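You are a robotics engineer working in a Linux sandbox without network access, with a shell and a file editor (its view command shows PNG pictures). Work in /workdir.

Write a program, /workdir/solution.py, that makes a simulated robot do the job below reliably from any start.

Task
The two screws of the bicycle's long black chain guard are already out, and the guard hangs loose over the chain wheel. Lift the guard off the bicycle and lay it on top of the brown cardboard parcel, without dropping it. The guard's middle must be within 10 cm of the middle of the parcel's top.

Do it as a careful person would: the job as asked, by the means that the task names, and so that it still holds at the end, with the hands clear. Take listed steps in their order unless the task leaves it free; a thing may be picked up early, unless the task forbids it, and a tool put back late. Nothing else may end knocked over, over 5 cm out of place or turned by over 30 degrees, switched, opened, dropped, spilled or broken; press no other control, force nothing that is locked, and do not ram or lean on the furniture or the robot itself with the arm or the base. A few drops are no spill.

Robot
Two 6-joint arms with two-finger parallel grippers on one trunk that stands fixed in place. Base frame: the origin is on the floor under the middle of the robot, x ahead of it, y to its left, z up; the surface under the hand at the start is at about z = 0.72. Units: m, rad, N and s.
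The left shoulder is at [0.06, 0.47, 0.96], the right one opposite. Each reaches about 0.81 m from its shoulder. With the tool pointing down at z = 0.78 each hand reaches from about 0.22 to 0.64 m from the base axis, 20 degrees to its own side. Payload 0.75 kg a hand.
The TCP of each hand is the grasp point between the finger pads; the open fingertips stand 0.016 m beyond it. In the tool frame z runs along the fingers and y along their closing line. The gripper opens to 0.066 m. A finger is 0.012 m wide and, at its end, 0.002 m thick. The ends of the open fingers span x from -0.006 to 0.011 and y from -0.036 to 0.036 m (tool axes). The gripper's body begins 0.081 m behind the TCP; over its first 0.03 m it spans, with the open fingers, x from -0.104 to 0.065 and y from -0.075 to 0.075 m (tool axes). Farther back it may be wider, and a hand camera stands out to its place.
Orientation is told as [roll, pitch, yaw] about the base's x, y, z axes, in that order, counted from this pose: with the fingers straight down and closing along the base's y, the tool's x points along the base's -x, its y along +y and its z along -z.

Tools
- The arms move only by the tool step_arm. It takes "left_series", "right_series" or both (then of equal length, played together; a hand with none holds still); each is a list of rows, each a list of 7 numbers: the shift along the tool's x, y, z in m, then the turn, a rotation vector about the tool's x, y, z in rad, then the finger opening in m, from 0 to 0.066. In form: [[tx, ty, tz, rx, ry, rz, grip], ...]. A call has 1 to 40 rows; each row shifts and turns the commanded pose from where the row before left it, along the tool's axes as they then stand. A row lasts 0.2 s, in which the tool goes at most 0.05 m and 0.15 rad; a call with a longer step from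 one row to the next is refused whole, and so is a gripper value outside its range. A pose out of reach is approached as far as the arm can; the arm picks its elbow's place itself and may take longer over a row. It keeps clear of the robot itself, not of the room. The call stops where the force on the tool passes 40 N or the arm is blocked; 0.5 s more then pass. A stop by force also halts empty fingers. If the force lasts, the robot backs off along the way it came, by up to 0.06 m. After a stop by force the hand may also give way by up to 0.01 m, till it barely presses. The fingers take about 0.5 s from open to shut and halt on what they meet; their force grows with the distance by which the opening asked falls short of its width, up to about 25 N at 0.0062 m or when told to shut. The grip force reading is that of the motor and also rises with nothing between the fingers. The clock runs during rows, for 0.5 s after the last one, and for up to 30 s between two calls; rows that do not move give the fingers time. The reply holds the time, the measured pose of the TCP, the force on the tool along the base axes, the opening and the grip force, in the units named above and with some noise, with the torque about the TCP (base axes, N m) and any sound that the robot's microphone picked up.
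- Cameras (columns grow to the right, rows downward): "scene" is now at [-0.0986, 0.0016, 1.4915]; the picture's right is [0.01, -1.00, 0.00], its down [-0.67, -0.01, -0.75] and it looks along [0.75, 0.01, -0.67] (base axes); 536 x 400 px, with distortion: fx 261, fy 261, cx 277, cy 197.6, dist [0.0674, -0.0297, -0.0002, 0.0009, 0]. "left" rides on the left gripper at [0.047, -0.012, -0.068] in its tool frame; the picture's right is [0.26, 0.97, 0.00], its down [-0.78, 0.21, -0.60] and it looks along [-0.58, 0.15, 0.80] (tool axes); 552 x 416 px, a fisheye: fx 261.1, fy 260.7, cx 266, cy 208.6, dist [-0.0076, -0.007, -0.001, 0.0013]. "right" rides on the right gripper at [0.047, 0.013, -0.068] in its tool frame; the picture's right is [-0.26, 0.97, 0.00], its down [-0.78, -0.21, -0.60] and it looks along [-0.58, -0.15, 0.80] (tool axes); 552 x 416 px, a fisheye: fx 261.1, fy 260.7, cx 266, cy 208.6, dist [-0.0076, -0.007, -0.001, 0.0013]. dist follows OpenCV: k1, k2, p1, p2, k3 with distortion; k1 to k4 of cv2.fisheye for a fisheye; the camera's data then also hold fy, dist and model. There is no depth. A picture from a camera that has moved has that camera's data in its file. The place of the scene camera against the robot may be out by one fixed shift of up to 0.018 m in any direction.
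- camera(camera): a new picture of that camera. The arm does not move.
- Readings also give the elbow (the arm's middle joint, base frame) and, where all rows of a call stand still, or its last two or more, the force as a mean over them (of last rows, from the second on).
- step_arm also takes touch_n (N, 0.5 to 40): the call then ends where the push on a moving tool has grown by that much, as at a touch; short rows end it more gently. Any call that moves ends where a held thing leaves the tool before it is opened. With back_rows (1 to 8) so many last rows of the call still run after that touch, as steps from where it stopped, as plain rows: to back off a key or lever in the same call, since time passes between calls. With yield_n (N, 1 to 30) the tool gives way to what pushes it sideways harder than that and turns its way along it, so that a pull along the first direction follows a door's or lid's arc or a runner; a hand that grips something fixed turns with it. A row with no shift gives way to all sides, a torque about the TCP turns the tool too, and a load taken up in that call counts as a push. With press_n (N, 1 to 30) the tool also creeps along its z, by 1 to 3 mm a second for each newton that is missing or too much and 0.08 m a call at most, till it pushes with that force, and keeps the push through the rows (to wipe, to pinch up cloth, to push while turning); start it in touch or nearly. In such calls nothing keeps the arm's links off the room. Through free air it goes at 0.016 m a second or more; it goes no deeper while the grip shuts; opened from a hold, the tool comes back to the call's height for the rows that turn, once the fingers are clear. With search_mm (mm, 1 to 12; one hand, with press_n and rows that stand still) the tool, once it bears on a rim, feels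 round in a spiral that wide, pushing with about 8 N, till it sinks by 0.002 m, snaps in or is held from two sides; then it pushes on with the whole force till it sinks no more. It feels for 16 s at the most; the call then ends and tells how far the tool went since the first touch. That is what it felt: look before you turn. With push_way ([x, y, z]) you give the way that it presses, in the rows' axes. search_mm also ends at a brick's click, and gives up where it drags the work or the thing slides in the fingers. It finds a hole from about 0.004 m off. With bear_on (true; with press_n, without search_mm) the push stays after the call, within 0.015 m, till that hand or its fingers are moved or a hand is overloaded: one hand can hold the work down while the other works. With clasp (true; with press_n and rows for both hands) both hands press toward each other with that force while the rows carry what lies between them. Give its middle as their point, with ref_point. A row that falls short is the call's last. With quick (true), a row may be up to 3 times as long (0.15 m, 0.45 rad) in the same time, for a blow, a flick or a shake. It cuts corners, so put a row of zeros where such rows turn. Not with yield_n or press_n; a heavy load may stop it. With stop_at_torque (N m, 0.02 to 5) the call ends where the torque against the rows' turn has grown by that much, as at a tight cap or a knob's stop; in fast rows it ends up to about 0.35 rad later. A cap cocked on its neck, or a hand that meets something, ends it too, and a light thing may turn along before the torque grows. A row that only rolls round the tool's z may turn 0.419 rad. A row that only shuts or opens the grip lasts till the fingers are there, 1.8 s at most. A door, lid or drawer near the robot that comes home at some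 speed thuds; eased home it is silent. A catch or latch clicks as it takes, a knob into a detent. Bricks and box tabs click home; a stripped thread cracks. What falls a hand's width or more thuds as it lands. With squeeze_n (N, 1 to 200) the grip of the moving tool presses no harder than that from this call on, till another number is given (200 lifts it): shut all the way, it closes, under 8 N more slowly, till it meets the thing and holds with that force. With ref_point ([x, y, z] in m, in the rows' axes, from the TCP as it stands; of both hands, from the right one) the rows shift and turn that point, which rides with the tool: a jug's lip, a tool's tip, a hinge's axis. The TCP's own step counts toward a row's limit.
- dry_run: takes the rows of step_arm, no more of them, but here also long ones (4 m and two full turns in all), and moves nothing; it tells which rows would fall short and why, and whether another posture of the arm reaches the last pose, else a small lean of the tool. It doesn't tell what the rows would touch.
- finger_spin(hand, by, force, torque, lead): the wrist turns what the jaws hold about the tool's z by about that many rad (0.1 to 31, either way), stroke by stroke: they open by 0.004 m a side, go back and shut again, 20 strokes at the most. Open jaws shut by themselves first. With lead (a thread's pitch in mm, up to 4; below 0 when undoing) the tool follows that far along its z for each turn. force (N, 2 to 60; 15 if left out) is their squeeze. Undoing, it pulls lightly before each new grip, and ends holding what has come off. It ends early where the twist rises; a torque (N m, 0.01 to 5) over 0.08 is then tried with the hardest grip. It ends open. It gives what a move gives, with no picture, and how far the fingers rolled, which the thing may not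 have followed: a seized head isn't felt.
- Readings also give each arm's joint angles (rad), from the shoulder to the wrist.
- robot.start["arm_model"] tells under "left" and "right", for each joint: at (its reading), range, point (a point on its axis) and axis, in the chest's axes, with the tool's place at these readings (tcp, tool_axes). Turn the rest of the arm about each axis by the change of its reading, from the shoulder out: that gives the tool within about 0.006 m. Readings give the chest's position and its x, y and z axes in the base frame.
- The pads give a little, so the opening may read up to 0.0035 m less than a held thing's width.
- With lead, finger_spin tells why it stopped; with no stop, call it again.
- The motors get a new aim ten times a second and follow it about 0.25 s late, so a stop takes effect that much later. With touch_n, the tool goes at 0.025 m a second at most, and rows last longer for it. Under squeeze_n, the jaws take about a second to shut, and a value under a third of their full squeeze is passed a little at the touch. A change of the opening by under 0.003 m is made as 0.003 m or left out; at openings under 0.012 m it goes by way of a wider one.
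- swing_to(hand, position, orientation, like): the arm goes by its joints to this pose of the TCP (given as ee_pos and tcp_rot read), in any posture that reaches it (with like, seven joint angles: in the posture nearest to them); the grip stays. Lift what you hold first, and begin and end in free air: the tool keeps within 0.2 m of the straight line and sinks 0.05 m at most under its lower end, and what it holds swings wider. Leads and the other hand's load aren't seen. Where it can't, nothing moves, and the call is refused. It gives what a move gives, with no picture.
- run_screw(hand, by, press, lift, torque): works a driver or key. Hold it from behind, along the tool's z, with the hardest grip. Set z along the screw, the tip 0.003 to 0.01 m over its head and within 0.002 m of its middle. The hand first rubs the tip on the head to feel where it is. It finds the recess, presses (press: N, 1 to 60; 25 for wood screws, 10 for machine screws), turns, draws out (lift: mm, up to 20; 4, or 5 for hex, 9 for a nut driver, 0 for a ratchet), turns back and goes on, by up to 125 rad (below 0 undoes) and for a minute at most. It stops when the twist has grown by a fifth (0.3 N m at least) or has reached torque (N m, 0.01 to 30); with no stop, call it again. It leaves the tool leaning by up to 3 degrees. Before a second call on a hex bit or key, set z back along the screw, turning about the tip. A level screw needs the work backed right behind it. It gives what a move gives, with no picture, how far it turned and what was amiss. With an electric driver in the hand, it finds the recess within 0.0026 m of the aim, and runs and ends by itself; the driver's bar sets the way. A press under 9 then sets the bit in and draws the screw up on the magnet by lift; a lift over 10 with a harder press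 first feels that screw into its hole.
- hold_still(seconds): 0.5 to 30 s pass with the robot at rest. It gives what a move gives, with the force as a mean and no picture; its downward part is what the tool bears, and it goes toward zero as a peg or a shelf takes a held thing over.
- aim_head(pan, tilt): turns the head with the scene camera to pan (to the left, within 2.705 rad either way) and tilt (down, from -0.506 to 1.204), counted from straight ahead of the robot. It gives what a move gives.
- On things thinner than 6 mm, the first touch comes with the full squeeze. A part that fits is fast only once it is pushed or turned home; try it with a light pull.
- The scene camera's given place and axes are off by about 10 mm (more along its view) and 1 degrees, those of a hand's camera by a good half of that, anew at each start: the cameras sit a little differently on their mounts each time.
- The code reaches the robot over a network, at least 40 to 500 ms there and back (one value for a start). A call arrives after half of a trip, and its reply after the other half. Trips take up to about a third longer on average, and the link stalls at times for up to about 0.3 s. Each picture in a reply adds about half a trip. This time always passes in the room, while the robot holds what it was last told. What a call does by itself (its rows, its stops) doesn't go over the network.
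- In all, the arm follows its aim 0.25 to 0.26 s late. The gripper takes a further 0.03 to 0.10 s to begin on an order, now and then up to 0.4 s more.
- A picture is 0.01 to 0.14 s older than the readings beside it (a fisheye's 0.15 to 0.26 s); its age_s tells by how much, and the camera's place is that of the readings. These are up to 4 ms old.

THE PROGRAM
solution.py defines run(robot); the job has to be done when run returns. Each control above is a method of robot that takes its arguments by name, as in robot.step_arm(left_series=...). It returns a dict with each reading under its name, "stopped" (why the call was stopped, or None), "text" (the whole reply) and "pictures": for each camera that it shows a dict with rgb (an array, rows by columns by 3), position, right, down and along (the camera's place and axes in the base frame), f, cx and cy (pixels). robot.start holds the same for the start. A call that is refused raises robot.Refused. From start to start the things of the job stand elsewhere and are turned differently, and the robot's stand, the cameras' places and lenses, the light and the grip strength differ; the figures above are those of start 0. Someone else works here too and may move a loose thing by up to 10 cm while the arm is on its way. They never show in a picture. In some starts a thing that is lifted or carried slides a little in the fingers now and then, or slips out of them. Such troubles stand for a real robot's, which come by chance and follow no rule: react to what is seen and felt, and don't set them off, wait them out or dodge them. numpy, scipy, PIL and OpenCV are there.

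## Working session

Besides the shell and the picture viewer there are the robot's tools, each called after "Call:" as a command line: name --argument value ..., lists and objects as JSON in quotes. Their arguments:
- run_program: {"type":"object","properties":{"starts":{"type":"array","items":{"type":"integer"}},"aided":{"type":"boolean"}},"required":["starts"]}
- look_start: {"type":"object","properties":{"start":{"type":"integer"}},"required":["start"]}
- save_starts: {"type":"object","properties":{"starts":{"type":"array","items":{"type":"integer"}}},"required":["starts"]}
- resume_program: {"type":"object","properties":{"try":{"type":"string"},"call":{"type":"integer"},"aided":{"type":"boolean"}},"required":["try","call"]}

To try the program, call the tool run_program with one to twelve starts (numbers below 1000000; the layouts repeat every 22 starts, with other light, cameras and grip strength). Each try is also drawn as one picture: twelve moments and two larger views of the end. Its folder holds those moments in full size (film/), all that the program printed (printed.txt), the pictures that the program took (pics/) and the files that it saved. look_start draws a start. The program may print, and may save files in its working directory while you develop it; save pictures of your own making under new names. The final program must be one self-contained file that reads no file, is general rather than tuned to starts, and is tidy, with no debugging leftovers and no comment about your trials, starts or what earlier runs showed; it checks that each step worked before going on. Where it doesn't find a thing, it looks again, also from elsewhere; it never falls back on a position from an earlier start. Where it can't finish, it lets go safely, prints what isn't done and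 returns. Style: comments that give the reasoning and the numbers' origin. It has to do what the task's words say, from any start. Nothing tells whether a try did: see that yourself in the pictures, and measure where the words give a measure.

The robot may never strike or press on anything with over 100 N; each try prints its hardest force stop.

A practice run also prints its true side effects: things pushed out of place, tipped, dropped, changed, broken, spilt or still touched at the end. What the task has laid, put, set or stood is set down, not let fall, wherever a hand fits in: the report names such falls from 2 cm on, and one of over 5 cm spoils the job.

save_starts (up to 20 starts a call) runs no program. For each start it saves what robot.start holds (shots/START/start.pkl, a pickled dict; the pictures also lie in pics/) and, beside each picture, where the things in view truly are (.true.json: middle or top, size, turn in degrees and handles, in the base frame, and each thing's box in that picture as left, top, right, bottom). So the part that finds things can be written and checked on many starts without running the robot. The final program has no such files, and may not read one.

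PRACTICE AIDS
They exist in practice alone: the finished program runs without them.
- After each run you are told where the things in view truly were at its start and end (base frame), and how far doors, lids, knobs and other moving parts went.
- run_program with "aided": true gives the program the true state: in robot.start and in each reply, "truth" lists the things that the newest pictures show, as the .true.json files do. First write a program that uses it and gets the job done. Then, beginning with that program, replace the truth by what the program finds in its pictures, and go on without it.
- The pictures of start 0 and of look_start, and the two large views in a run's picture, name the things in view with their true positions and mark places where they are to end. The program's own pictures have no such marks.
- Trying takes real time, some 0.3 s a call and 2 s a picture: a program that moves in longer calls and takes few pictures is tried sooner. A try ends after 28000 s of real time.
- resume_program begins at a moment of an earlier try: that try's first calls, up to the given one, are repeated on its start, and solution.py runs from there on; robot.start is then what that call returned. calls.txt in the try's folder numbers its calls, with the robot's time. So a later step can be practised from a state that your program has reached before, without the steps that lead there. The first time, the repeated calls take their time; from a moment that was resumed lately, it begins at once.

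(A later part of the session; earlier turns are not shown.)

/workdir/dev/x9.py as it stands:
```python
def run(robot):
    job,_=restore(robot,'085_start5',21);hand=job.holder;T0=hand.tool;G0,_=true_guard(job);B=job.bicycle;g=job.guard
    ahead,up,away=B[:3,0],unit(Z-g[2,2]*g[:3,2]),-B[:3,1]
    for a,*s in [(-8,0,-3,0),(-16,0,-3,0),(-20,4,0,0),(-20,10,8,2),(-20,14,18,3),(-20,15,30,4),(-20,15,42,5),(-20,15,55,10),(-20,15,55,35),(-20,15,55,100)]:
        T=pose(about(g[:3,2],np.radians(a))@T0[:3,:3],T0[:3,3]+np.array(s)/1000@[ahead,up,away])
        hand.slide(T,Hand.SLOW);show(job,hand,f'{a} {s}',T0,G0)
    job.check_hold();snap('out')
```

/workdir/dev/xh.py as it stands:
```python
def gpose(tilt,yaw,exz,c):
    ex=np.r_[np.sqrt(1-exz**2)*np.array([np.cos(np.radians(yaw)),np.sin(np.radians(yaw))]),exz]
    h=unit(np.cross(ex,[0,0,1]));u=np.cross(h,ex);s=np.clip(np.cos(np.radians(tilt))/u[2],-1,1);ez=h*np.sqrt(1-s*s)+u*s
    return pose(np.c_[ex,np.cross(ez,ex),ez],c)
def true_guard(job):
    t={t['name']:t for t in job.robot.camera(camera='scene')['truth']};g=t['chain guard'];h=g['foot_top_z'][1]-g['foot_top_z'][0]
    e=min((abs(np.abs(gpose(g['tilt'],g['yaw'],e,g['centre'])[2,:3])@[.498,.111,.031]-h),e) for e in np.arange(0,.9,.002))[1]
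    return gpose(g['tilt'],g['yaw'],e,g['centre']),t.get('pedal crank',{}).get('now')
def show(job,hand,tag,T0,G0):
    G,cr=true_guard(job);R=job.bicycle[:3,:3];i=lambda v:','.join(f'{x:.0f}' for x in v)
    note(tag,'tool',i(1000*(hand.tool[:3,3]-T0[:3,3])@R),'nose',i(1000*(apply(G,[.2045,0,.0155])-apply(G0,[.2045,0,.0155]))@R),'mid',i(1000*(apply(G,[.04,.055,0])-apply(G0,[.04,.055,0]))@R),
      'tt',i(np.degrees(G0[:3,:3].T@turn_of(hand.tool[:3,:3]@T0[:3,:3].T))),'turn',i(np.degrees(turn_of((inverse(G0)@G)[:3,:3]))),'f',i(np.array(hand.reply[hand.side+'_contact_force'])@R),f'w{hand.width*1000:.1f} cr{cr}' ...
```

```bash
cd /workdir/dev; wc -l p*.py dbgrun.py xh.py x9.py mock.py; cat mk.sh; cat p7_plan.py
```

```text
   84 p1_geom.py
  237 p2_view.py
  126 p3_models.py
  112 p3b_models.py
  207 p4_arm.py
  152 p5_find.py
  134 p6_hand.py
  178 p7_plan.py
  417 p8_job.py
   24 pl.py
    7 pm.py
   18 pr.py
   83 dbgrun.py
   12 xh.py
    7 x9.py
   50 mock.py
 1848 total
cd /workdir/dev; cat p1_geom.py p2_view.py p3_models.py p3b_models.py p4_arm.py p5_find.py p6_hand.py p7_plan.py p8_job.py "$@" > ../solution.py


# ---------------------------------------------------------------- choosing grasps and places

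def fingers_at(tip, way, line):
    """Both tool poses whose fingers end at `tip`, point this way and close along this line."""
    # The middle of the fingers' ends lies at x = 0.003, z = 0.017 in the tool frame.
    return [pose(axes(way, side * np.asarray(line)), tip) @ pose(position=[-0.003, 0, -0.017])
            for side in (1, -1)]


class Grasps:
    """A family of grasps in the guard's frame. Rows: cost, tools before and after closing."""

    def __init__(self, openings, widths, hinge, slants, side, looks, rows):
        self.opening, self.release = openings           # going in and going out
        self.widths = widths                            # the fingers' range once they hold
        # The guard is laid face down, at one of these slants on the edge that is away from the
        # hand. That edge, its hinge when let go, is the line y = hinge[0] - hinge[1] * x.
        self.hinge = np.array([0, hinge[0], Guard.FACE])
        self.rests = pose(about(X, np.radians(180 + np.array(slants))) @ about(Z, hinge[1]))
        costs, before, after = zip(*rows)
        self.costs, self.tools = np.repeat(costs, len(before[0])), np.concatenate(before)
        self.held = inverse(np.concatenate(after))
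        # On its way in the tool stops to look, (aside, back) by so much: seen from one side of the
        # closing line, the part between the fingers is not edge on.
        line = self.tools[:, :3, 1] * np.sign(self.tools[:, :3, 1] @ side)[:, None]
        self.looks = np.stack([backed(shifted(self.tools, aside * line), back) for aside, back in looks])


def edge_grasps():
    """One finger on the face and one on the flange's rim, from the flange's side.

    On the bicycle the only room for the inner finger is at x = 0.04, between the chain stay
    and the chain wheel, and only with the hand tilted well off the chain. The camera has to
    look towards the nose: the plain tail does not show where along the guard the hand is.
    """
    rows = []
    for x, leans, cost in (0.04, range(-60, 41, 4), 0), (0.115, range(-52, -35, 4), 6):
        for tilt, lean in product(np.radians([22, 25, 29, 33]), np.radians(leans)):
            square = np.array([np.sin(lean), -np.cos(lean), 0])
            way = np.cos(tilt) * square - np.sin(tilt) * Z
            line = -np.cos(tilt) * Z - np.sin(tilt) * np.minimum(square, 0)
            # The inner finger passes the rim at 7 mm and reaches 17 mm beyond it.
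            depth = 0.017 / np.cos(lean) ** 0.3
            tip = [x, Guard.TOP, Guard.RIM] + axes(way, line) @ [0, -0.022, depth]
            rows.append((cost + ((tilt - 0.44) / 0.15) ** 2 + ((lean - 0.2) / 0.8) ** 2, fingers_at(tip, way, line)[:1],
                         fingers_at([x, Guard.TOP, 0] + depth * square, square, -Z)[:1]))
    return Grasps((0.058, 0.066), (0.024, 0.053), (-0.0064, 0.148), [-25, -32, -39, -46],
                  Z, [(0.06, 0.1), (0, 0.055), (0, 0.022)], rows)


def flange_grasps():
    """The flange pinched from the hollow side, 20 of its 30 mm deep."""
    rows = []
    for x in np.arange(-0.02, 0.08, 0.015):
        for lean in np.radians(np.arange(-48, 49, 12)):
            tools = fingers_at([x, Guard.TOP - 0.001, Guard.RIM + 0.02], [np.tan(lean), 0, 1], Y)
            rows.append((((x - Guard.WEIGHT[0]) / 0.05) ** 2 + (lean / 0.9) ** 2, tools, tools))
    return Grasps((0.034, 0.034), (0.0012, 0.008), (Guard.TOP, 0), [0], Y, [(0.045, 0.11), (0, 0.04)], rows)


def belly_grasps():
    """The plate pinched from its free edge, opposite a hand with the edge grasp.

    In mid-air the fingers go on square and 27 mm deep. Face up on the counter the plate is only
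    30 mm above it: the hand has to dip 38 degrees, and gets 20 mm between its fingers.
    """
    rows, edge = [], np.array([Guard.WEIGHT[0], -0.013, Guard.FACE])
    for dip, depth, aside in ((0, 0.027, 0), (np.radians(38), 0.02, 0.006)):
        dipped = pose(about(X, -dip), edge) @ pose(position=aside * Z - edge)
        for lean in np.radians(np.arange(-40, 41, 10)):
            tools = fingers_at(edge + depth * Y, [np.tan(lean), 1, 0], Z)[:1]
            rows.append(((lean / 0.7) ** 2 + dip, dipped @ tools, tools))
    return Grasps((0.04, 0.04), (0.0012, 0.02), (Guard.TOP, 0), [30, 40, 50], Z, [(0.1, 0.1), (0.025, 0.05)], rows)


EDGE, FLANGE, BELLY = edge_grasps(), flange_grasps(), belly_grasps()
HOVER = 0.06                        # from here the hand camera sees guard and parcel together


def tight(gap, least, ample):
    """A cost for clearance: none from `ample` on, 2 at `least`, and endless below that."""
    return np.where(gap < least, np.inf, 2 * np.clip((ample - gap) / (ample - least), 0, 1) ** 2)


def effort(start, joints):
    """A cost for the way between two postures."""
    return 0.2 * np.nan_to_num(np.abs(joints - start).sum(-1), nan=np.inf)


def unhooking(guard, bicycle):
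    """Shifts of the hand that take the guard off the bicycle, counted from the grasp.

    The plate hangs behind the crank arm, and pulled outward it would only turn the crank: so
    it rises in its own plane first. The front bracket holds the nose down until the guard has
    slid some 15 mm forward.
    """
    ahead, up, away = bicycle[:3, 0], unit(Z - guard[2, 2] * guard[:3, 2]), -bicycle[:3, 1]
    steps = [[3, 32, -2], [11, 44, 2], [15, 57, 8], [16, 68, 14], [16, 68, 35], [16, 68, 60]]
    return np.array(steps) / 1000 @ [ahead, up, away]


def rate_way_in(arm, room, stages, least, ample):
    """The cost of going through these stages (a stack of tool poses each) without a stumble."""
    q = arm.solve(stages)
    smooth = np.abs(np.diff(q, axis=0)).max((0, -1)) < 0.9
    q[:, ~smooth] = np.nan
    return 2 * arm.strain(q).max(0) + tight(room.clearance(arm, q, Arm.BODY).min(0), least, ample)


def resting_poses(family, held, opening):
    """Poses of the guard, in the parcel's frame, at which it or a finger just meets the top.

    It goes face down: face up it would perch on its rim, with the nose hanging below the top.
    The cost is mainly the distance from the middle, and how far the guard still has to sink.
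    """
    fingers = apply(inverse(held), np.vstack(Fingers(opening).hulls()))
    spots = np.arange(-0.06, 0.061, 0.02)
    T = np.concatenate([standing(spots, spots, np.radians(np.arange(0, 360, 12)), rest) for rest in family.rests])
    at = apply(T, np.vstack([GUARD.body, fingers]))
    T[:, 2, 3] = -np.where((np.abs(at[..., :2]) < Parcel.HALF).all(-1), at[..., 2], 1).min(1)
    weight = apply(T, Guard.WEIGHT)
    middle = apply(T, family.hinge) - family.hinge[1] * unit(T[:, :3, 1] * [1, 1, 0])
    off = np.linalg.norm(middle[:, :2], axis=1)
    good = (off < 0.061) & (np.abs(weight) < [*Parcel.HALF - 0.04, 0.032]).all(1)
    return T[good], ((off / 0.04) ** 2 + (weight[:, 2] / 0.025) ** 2 + 0.5 * T[:, 1, 0] ** 2)[good]


def leaving(tool, family, width):
    """Three tool poses on the way out from a guard that has been laid down: open, half, clear.

    Held from the side, the guard lies on the lower pad, which would drag it along. So that finger
    stays put while the other opens; then it tips up to 50 degrees and sinks to the box, so that
    the guard's edge slides down it as it draws away.
    """
    if family is FLANGE:
        return np.stack([tool, backed(tool, 0.02), backed(tool, 0.05)])
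    up = tool[..., :3, 1] * np.sign(tool[..., 2:3, 1])
    tip = apply(tool, np.array([0.003, 0, 0.017])) - width / 2 * up
    opened = shifted(tool, (family.release - width) / 2 * up)
    R = turn(unit(np.cross(Z, up)) * (np.radians(50) - np.arccos(up[..., 2:])))
    sunk = tip * [1, 1, 0] + (TABLE + Parcel.HEIGHT - 0.005) * Z
    tipped = pose(R, sunk - (R @ tip[..., None])[..., 0]) @ opened
    return np.stack([opened, tipped, shifted(tipped, 0.004 * Z - 0.035 * unit(up * [1, 1, 0]))])


def rate_places(arm, room, parcel, family, held, opening):
    """Joint angles that lay the guard on the parcel, and their costs. The room lacks the parcel."""
    poses, costs = resting_poses(family, held, opening)
    tools = parcel @ poses @ inverse(held)
    q = arm.solve(np.concatenate([[shifted(tools, HOVER * Z), tools], leaving(tools, family, opening)]))
    body = (box_gap(apply(tools, Arm.BODY[:, :3]), *PARCEL.box(parcel)) - Arm.BODY[:, 3]).min(1)
    costs = costs + 2 * arm.strain(q).max(0) + tight(body, 0, 0.015)
    good = np.isfinite(costs) & (np.abs(np.diff(q, axis=0)).max((0, 2)) < 0.9)
    gap = np.minimum(room.clearance(arm, q[:2, good], np.vstack([Arm.BODY, GUARD.balls(held)])).min(0),
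                     room.clearance(arm, q[-1, good], Arm.BODY))
    return q[1, good], costs[good] + tight(gap, 0.01, 0.05)


def best_meeting(giver, taker, room, bicycle, held):
    """Where to pass the guard in mid-air: (cost, the giver's joints, the taker's grasp)."""
    chance, count = np.random.default_rng(0), 12000
    guards = pose(Rotation.random(count, chance).as_matrix(),
                  chance.uniform([0.25, -0.25, 1.0], [0.5, 0.25, 1.35], (count, 3)))
    tools = guards @ inverse(held)
    q = giver.arm.solve(np.stack([tools, backed(tools, 0.07)]))
    # Over the counter, which ends some 0.4 m from the bicycle, rather than over the floor.
    outside = np.maximum(-apply(inverse(bicycle), guards[:, :3, 3])[:, 1] - 0.27, 0)
    costs = 2 * giver.arm.strain(q).max(0) + effort(giver.q, q[0]) + (outside / 0.1) ** 2
    good = np.argsort(costs)[:600]
    gap = room.clearance(giver.arm, q[0, good], np.vstack([Arm.BODY, GUARD.balls(held)]))
    square = np.abs(BELLY.tools[:, 2, 2]) < 0.01
    stages = guards[good, None] @ np.stack([*BELLY.looks, BELLY.tools])[:, None, square]
    costs = ((costs[good] + tight(gap, 0.035, 0.08))[:, None] + BELLY.costs[square]
             + effort(taker.q, taker.arm.solve(stages[-1])) + rate_way_in(taker.arm, room, stages, 0.035, 0.08))
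    best, number = np.unravel_index(costs.argmin(), costs.shape)
    return costs.min(), q[0, good[best]], number
```

```bash
cd /workdir/dev; cat p8_job.py
```

```text
# ---------------------------------------------------------------- the job

class Job:
    """What is known of the scene, and the steps that change it."""

    HEAD = np.array([-0.1, 0, 1.49])
    # How far a pose may be out (m, rad): as the head sees it, and as a hand camera last did.
    ROUGH, FINE = [0.018] * 3 + [0.05] * 3, [0.003] * 3 + [0.01] * 3

    # Room to leave on the way (m): the first covers the cameras' and the arm's 15 mm each.
    MARGINS = 0.033, 0.022, 0.012

    def __init__(self, robot):
        self.robot = robot
        self.hands = [Hand(robot, side) for side in HANDS]
        self.bicycle = self.parcel = self.guard = None
        self.crank = Bicycle.PEDAL
        self.holder = self.family = self.held = None    # who has the guard, how, and its pose there
        self.before = None                              # a picture with the guard still hanging
        self.tried = []                                 # the hand and posture of each earlier pick
        self.offset = np.zeros(3)                       # the head camera's error, once it is known

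    def other(self, hand):
        return self.hands[hand is self.hands[0]]

    def load(self, hand):
        balls = hand.arm.gripper(hand.width)
        return np.vstack([balls, GUARD.balls(self.held)]) if hand is self.holder else balls

    def bulk(self, hand):
        return np.column_stack(hand.arm.balls(hand.q, self.load(hand)))

    def room(self, hand=None, parcel=True):
        """The obstacles for a hand; with no hand, only those that stay where they are."""
        balls = [BICYCLE.balls(self.bicycle, self.crank)]
        if hand:
            balls += [self.bulk(self.other(hand))] + ([] if self.holder else [GUARD.balls(self.guard)])
        return Room(np.vstack(balls), [PARCEL.box(self.parcel)] if parcel else [])

    def hangs(self):
        """Whether the guard is upright at the chain wheel."""
        there = inverse(self.bicycle @ Bicycle.HANGING) @ self.guard
        return not self.holder and np.linalg.norm(there[:3, 3]) < 0.08 and there[1, 1] > 0.8

    def laid(self):
        """Whether the guard lies on the parcel; 8 of the 10 cm allowed leave room for error."""
        there, eye = inverse(self.parcel) @ self.guard, apply(inverse(self.parcel), self.HEAD)
        # The head is least sure of distance, so the middle is taken 1 cm above the top instead.
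        middle = eye + (there[:3, 3] - eye) * (0.01 - eye[2]) / (there[2, 3] - eye[2])
        return np.linalg.norm(middle[:2]) < 0.08 and abs(there[2, 3]) < 0.045 and abs(there[2, 2]) > 0.8

    # ---- looking

    def overview(self, towards=None):
        """A head-camera picture with the robot itself masked."""
        if towards is not None:
            x, y, z = towards - self.HEAD
            self.robot.aim_head(pan=float(np.arctan2(y, x)), tilt=float(min(np.arctan2(-z, np.hypot(x, y)), 1.1)))
        view = View(self.robot.camera(camera="scene")["pictures"]["scene"])
        view.place = shifted(view.place, self.offset)
        for hand in self.hands:
            view.hide_balls(self.bulk(hand) + [0, 0, 0, 0.015])
        view.hide(np.array([[x, y, 0.9] for x in (0.02, 0.17) for y in np.linspace(-0.58, 0.58, 9)]), 3)
        return view

    def close_view(self, hand):
        view = hand.look()
        other = self.other(hand)
        view.hide_balls(np.column_stack(other.arm.balls(other.q, other.arm.gripper(other.width))) + [0, 0, 0, 0.004])
        return view

    def bicycle_moved(self, view):
        """Looks for the bicycle. Returns whether it is not where it was."""
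        seen = find_bicycle(view, self.bicycle)
        if seen is self.bicycle:
            return False
        # No hand can be inside it, so the head errs at least by the shift that leaves both clear.
        errors = standing(*[np.linspace(-0.048, 0.048, 25)] * 2, [0])[:, None, :3, 3]
        balls = np.vstack([self.bulk(hand) for hand in self.hands])
        gaps = (Room(BICYCLE.balls(seen)).gap(balls[:, :3] - errors) - balls[:, 3]).min(1)
        error = errors[(np.linalg.norm(errors[:, 0], axis=1) + 10 * np.maximum(-0.004 - gaps, 0)).argmin(), 0]
        self.offset, view.place, seen = self.offset + error, shifted(view.place, error), shifted(seen, error)
        if self.guard is not None and self.hangs():
            self.guard = seen @ Bicycle.HANGING
        self.bicycle, self.before = seen, None
        return True

    def survey(self):
        """Finds the bicycle, the parcel and the loose guard, turning the head if need be."""
        parcel, found = None, []
        first = None if self.guard is None else self.guard[:3, 3]
        for towards in (first, [0.55, 0, 0.9], [0.45, -0.4, 0.9], [0.45, 0.4, 0.9]):
            view = self.overview(None if towards is None else np.array(towards))
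            self.bicycle_moved(view)
            parcel = find_parcel(view) if parcel is None else parcel
            if self.bicycle is not None and parcel is not None:
                found.append((*find_guard(view, self.bicycle, parcel, self.guard, self.before), view))
                if found[-1][0] > 1.38:
                    break
        score, guard, view = max(found, key=lambda find: find[0], default=(0, None, None))
        if score < 1.15:
            raise Setback("the bicycle, the parcel or the guard is not to be seen")
        self.parcel, self.guard = parcel, guard
        if not self.hangs():        # a falling guard can turn the crank
            view.hide_balls(GUARD.balls(guard) + [0, 0, 0, 0.015])
            self.crank = find_crank(view, self.bicycle, self.crank)
        else:
            self.before = view
        DBG.survey(self, view, score)

    def sight(self, hand, doubt, pivot):
        """Corrects the guard's pose by a hand-camera picture. Returns how far it was out."""
        view, hangs, start, fit = self.close_view(hand), self.hangs(), self.guard, align
        if not hangs and doubt is not self.FINE:
            if self.holder or start[2, 2] > -0.96:
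                fit = partial(align_turned, axis=X)
            else:       # from above a roll looks like a change of height, but face down it lies level
                start = nudged(start, np.r_[0, 0, 0, start[2, 1], 0, 0], Guard.WEIGHT)
        # Off the bicycle it may look black, or mirror the ceiling's light.
        models = [LIT_GUARD] if hangs else [GUARD, SHINY_GUARD]
        seen, support = max((fit(view, model, start, doubt, pivot) for model in models), key=lambda f: f[1])
        DBG.fit('see', hand, view, seen, support, 'lit' if hangs else 'guard')
        if support < (0.5 if doubt is self.FINE else 0.6):
            return np.inf
        error, self.guard = apply(seen, pivot) - apply(self.guard, pivot), seen
        if hangs:       # the hand's measure is good to millimetres, the head's to centimetres
            self.offset, self.before.place = self.offset + error, shifted(self.before.place, error)
            self.bicycle = shifted(self.bicycle, apply(seen, pivot) - apply(self.bicycle @ Bicycle.HANGING, pivot))
        elif self.family is None:
            self.offset, self.bicycle = self.offset + error, shifted(self.bicycle, error)
        return np.linalg.norm(error)

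    def check_grip(self):
        if not self.holder.holds:
            self.holder = None
            raise Setback("the guard has left the hand")

    def check_hold(self):
        """Measures where the guard sits in the fingers."""
        hand = self.holder
        view = self.close_view(hand)
        self.guard = hand.tool @ self.held
        self.check_grip()
        # It can slide along the pads and swing about the closing line, but hardly otherwise.
        pivot, line = inverse(self.held)[:3, 3], np.abs(self.held[1, :3])
        doubt = np.r_[0.005 - 0.003 * line, 0.035 + 0.08 * line]
        seen, support = align_turned(view, HELD_GUARD, self.guard, doubt, pivot, self.held[1, :3])
        DBG.fit('hold', hand, view, seen, support)
        if support > 0.55:
            self.guard, self.held = seen, inverse(hand.tool) @ seen

    # ---- moving

    def expect(self, stopped):
        if stopped:
            raise Setback("the arm stopped: " + stopped)

    def route(self, hand, joints):
        """A way round the obstacles to these joint angles, and paces that suit its width."""
        arm, room, load = hand.arm, self.room(hand), self.load(hand)
        for margin in () if np.isnan(joints).any() else self.MARGINS:
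            way = find_way(arm, room, load, hand.q, joints, margin)
            if way is not None:
                most = Hand.STEADY if hand is self.holder else Hand.FAST
                return way[1:], np.interp(room.clearance(arm, way[1:], load), [0.015, 0.05], [Hand.SLOW, most])
        raise Setback("there is no free way for the arm")

    def travel(self, hand, joints, watchful=False):
        """Takes a hand to these joint angles; if watchful, with an eye on the bicycle."""
        for attempt in range(4):
            start, (way, paces) = hand.tool, self.route(hand, joints)
            for leg in np.array_split(np.arange(len(way)), min(3, len(way)) if watchful else 1):
                stopped = hand.follow(way[leg], 1.5 * Hand.SLOW if attempt else paces[leg])
                if watchful and self.bicycle_moved(self.overview()):
                    raise Setback("the bicycle has been moved")
                if stopped:
                    break
            if not hand.dragged(stopped, start, attempt):
                break
        self.expect(stopped)

    def withdraw(self, hand):
        """Opens an empty hand, draws it back along its fingers and takes it out of the way."""
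        if np.abs(hand.q - hand.home).max() > 0.1:
            if hand.opening == 0:
                hand.grip(self.family.opening)
            room, load = self.room(hand), self.load(hand)
            if room.clearance(hand.arm, hand.q, load) < 0.02:
                hand.slide(backed(hand.tool, 0.07), 2 * Hand.SLOW)
            costs = tight(room.clearance(hand.arm, Arm.RESTS, load), 0, 0.06)
            hand.home = Arm.RESTS[(costs + np.abs(Arm.RESTS[:, :2] - [0, -0.34]).sum(1) / 4).argmin()]
            self.travel(hand, hand.home)

    def grasp(self, hand, family, number, doubt):
        """Closes in on the guard under the hand camera's eye and takes hold of it."""
        tool, (first, *later) = family.tools[number], family.looks[:, number]
        hand.grip(Hand.OPEN)        # so that the fingers hide least of the guard
        self.travel(hand, hand.arm.solve(self.guard @ first), watchful=not self.holder)
        for _ in range(4):
            out = self.sight(hand, doubt, tool[:3, 3])
            if out < 0.012:
                break
            doubt = doubt if np.isinf(out) else doubt * np.repeat([0.5, 1], 3)
            self.expect(hand.settle(backed(self.guard @ first, 0.02 * np.isinf(out))))
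        else:
            raise Setback("the guard is not where the hand expected it")
        hand.opening = family.opening
        for look in later:
            self.expect(hand.settle(self.guard @ look))
            # Only beside the chain wheel is it so tight that each of these looks has to succeed.
            if self.sight(hand, self.FINE, tool[:3, 3]) > 0.012 and family is EDGE:
                raise Setback("the guard is not where the hand expected it")
        self.expect(hand.settle(self.guard @ tool))
        DBG.step(self, hand, self.guard @ tool, 'in ')
        self.family = family
        hand.grip(0, 15 if self.hangs() else 200)
        DBG.say('shut', hand.width)
        if not family.widths[0] < hand.width < family.widths[1]:
            raise Setback("the fingers missed the guard")
        self.holder, self.held = hand, family.held[number]

    def place(self, hand, family, held, width, start, haste=1):
        """The best way to lay the guard down from the posture `start`: (cost, tool pose)."""
        joints, costs = rate_places(hand.arm, self.room(parcel=False), self.parcel, family, held, width)
        costs = costs + haste * effort(start, joints)
        if not np.isfinite(costs).any():
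            return np.inf, None
        return costs.min(), hand.arm.links(joints[costs.argmin()])[0]

    def relay(self, hand):
        """What it costs this hand to pass the guard on and have the other one lay it down."""
        other = self.other(hand)
        return 1.8 + self.place(other, BELLY, BELLY.held[BELLY.costs.argmin()], 0.003, other.q)[0]

    def parcel_moved(self):
        """Looks at the parcel again. Returns whether it is not where it was."""
        view = self.overview(self.parcel[:3, 3])
        seen = find_parcel(view)
        DBG.fit('parcel', None, view, seen if seen is not None else self.parcel, seen is not None, 'parcel')
        if seen is None:
            return False
        moved, self.parcel = np.linalg.norm(seen[:2, 3] - self.parcel[:2, 3]) > 0.025, seen
        return moved

    # ---- the steps

    def pick(self):
        """Takes the guard with the hand that does it best, the way to the parcel counted in."""
        options, hangs, room = [], self.hangs(), self.room()
        out = unhooking(self.guard, self.bicycle) if hangs else [0.03 * Z]
        relays = {hand: self.relay(hand) for hand in self.hands}
        for hand, family in product(self.hands, [EDGE] if hangs else [FLANGE, BELLY]):
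            tools = self.guard @ family.tools
            joints = hand.arm.solve(tools)
            stages = np.stack([*self.guard @ family.looks, tools, *(shifted(tools, by) for by in out)])
            costs = family.costs + 0.5 * effort(hand.q, joints) + rate_way_in(hand.arm, self.room(hand), stages, -0.008, 0.02)
            costs += sum(np.abs(joints - q).max(1) < 0.3 for earlier, q in self.tried if earlier is hand)
            if not hangs:       # the fingertips need room too; the head's centimetre is allowed for
                tips = room.gap(apply(tools, [[0.003, side * family.opening / 2, 0.017] for side in (1, -1)]))
                costs += tight(tips.min(1) + max(TABLE - apply(self.guard, GUARD.body)[:, 2].min(), 0), -0.008, 0.005)
            # Grasps that differ in posture are weighed for as long as one could still win.
            while costs.min() + 0.5 < min((option[0] for option in options), default=np.inf):
                number = costs.argmin()
                later, _ = self.place(hand, family, family.held[number], 0.03, joints[number])
                options.append((costs[number] + 0.5 * min(later, relays[hand], 20), hand, family, number))
                costs[np.abs(joints - joints[number]).max(1) < 0.25] = np.inf
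        if not options:
            raise Setback("no hand can get at the guard")
        _, hand, family, number = min(options, key=lambda option: option[0])
        DBG.say('pick', hand.side, 'EFB'[[EDGE, FLANGE, BELLY].index(family)], number, np.round([o[0] for o in options], 1))
        self.tried.append((hand, hand.arm.solve(self.guard @ family.tools[number])))
        self.grasp(hand, family, number, self.ROUGH)
        if hangs:
            self.unhook(hand)
        else:
            self.lift(hand)

    def lift(self, hand):
        """Raises a guard that was lying: straight up, or aslant where that gains room."""
        self.expect(hand.slide(shifted(hand.tool, 0.03 * Z), Hand.SLOW))
        goals = shifted(hand.tool, [[x, y, 0.03] for x, y in product((0, -0.06, 0.06), repeat=2)])
        gaps = self.room(hand).clearance(hand.arm, hand.arm.solve(goals), self.load(hand))
        self.expect(hand.slide(goals[np.minimum(gaps, 0.035).argmax()], 2 * Hand.SLOW))

    def unhook(self, hand):
        """Lifts the guard off the bicycle."""
        grasped = hand.tool
        raised, *way = shifted(grasped, unhooking(self.guard, self.bicycle))
        stopped = hand.settle(raised, 0.008)      # in the light grip it pivots about its nose
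        DBG.step(self, hand, raised, stopped)
        hand.grip(0)
        for more in np.outer([0, 0.008, 0.016], self.bicycle[:3, 0] + Z):
            for goal in way:
                self.check_grip()
                stopped = hand.slide(shifted(goal, more), Hand.SLOW)
                DBG.step(self, hand, shifted(goal, more), stopped)
            # Held by the bicycle it sits askew in the fingers; once free, they shut to its 30 mm.
            if not stopped and hand.width < 0.034:
                return
        for goal in raised, grasped:
            hand.slide(goal, Hand.SLOW)
        self.holder = None
        raise Setback("the guard did not come free")

    def hand_over(self):
        """Passes the guard in mid-air to the other hand, which takes it by the belly."""
        giver, taker, family = self.holder, self.other(self.holder), self.family
        cost, joints, number = best_meeting(giver, taker, self.room(), self.bicycle, self.held)
        if np.isinf(cost):
            raise Setback("the hands cannot meet")
        DBG.say('meet', round(cost, 1), number, np.round(giver.arm.links(joints)[0] @ self.held, 2)[:3].T.tolist())
        self.travel(giver, joints)
        self.check_hold()
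        # Each hand is up to 6 degrees and 25 mm from where it is read.
        self.grasp(taker, BELLY, number, [0.02] * 3 + [0.11] * 3)
        giver.grip(family.opening)
        self.expect(giver.slide(backed(giver.tool, 0.07), 2 * Hand.SLOW))
        self.check_hold()
        self.withdraw(giver)

    def carry(self):
        """Brings the guard over the parcel; the other hand takes over if it does that far better."""
        hand = self.holder
        cost, goal = self.place(hand, self.family, self.held, hand.width, hand.q)
        DBG.say('cost', round(cost, 1))
        if self.family is not BELLY and cost > self.relay(hand):
            self.hand_over()
            return self.carry()
        if goal is None:
            raise Setback("the parcel is out of reach")
        DBG.place(self, goal, cost)
        self.travel(hand, hand.arm.solve(shifted(goal, HOVER * Z)))

    def lay(self):
        """Carries the guard over the parcel, sets it down and slips the fingers out."""
        self.check_hold()
        self.parcel_moved()
        for _ in range(3):
            self.carry()
            if not self.parcel_moved():
                break
        hand = self.holder
        self.check_hold()
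        cost, goal = self.place(hand, self.family, self.held, hand.width, hand.q, haste=4)
        if goal is None:
            raise Setback("the parcel is out of reach")
        DBG.place(self, goal, cost)
        self.travel(hand, hand.arm.solve(shifted(goal, 0.04 * Z)))
        self.expect(hand.settle(shifted(goal, 0.025 * Z)))
        stopped = hand.slide(shifted(goal, -0.004 * Z), Hand.SLOW)
        DBG.step(self, hand, goal, stopped)
        self.let_go(hand)

    def let_go(self, hand):
        """Slips the fingers out; the hand rises only when the guard has stayed behind."""
        self.guard, self.holder, hand.opening = hand.tool @ self.held, None, self.family.release
        opened, tipped, clear = leaving(hand.tool, self.family, hand.width)
        out = clear[:3, 3] - tipped[:3, 3]
        hand.slide(opened, Hand.SLOW)
        for lower in (0, 0.004, 0.008, 0.012):
            stopped = hand.slide(shifted(tipped, -lower * Z), Hand.SLOW)
            DBG.step(self, hand, tipped, stopped)
            stopped = hand.slide(shifted(hand.tool, out), Hand.SLOW)
            DBG.step(self, hand, clear, stopped)
            view = self.close_view(hand)
            seen, support = align(view, HELD_GUARD, shifted(self.guard, out),
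                                  [0.008] * 3 + [0.12, 0.06, 0.06], inverse(self.held)[:3, 3])
            pads = apply(hand.tool, list(product([0.003], [-hand.width / 2, hand.width / 2], [-0.01, 0, 0.01])))
            DBG.fit('left', hand, view, seen, support)
            DBG.say('gap', round(cKDTree(apply(seen, GUARD.sheet[:, 0])).query(pads)[0].min(), 3))
            if support < 0.6 or cKDTree(apply(seen, GUARD.sheet[:, 0])).query(pads)[0].min() > 0.009:
                break
        hand.slide(shifted(hand.tool, 0.08 * Z), Hand.STEADY)
        DBG.step(self, hand, hand.tool, None)

    def advance(self):
        """One round from whatever state things are in. Returns whether the job is done."""
        if self.bicycle is not None:
            self.bicycle_moved(self.overview())
        for hand in self.hands:
            if hand is not self.holder:
                self.withdraw(hand)
        if not self.holder:
            self.survey()
            if self.laid():
                return True
            self.pick()
        self.lay()
        return False

    def give_up(self):
        """Lowers a guard that is still held until it meets something, lets go and draws back."""
        hand, self.holder = self.holder, None
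        if hand:
            hand.send(shifted(hand.aim, -np.outer(np.arange(0, hand.tool[2, 3] - TABLE, 0.01), Z)), touch_n=15)
            self.guard = hand.tool @ self.held
        for hand in self.hands:
            self.withdraw(hand)


def run(robot):
    job = Job(robot)
    for _ in range(DBG.ROUNDS):
        try:
            if job.advance():
                print("The guard lies on the parcel.")
                return
        except (Setback, robot.Refused) as why:
            print("Setback:", why)
            DBG.say("SETBACK", why)
    try:
        job.give_up()
    except (Setback, robot.Refused) as why:
        print("A hand stays where it is:", why)
    print("Not done: the guard was not seen lying on the parcel.")
```

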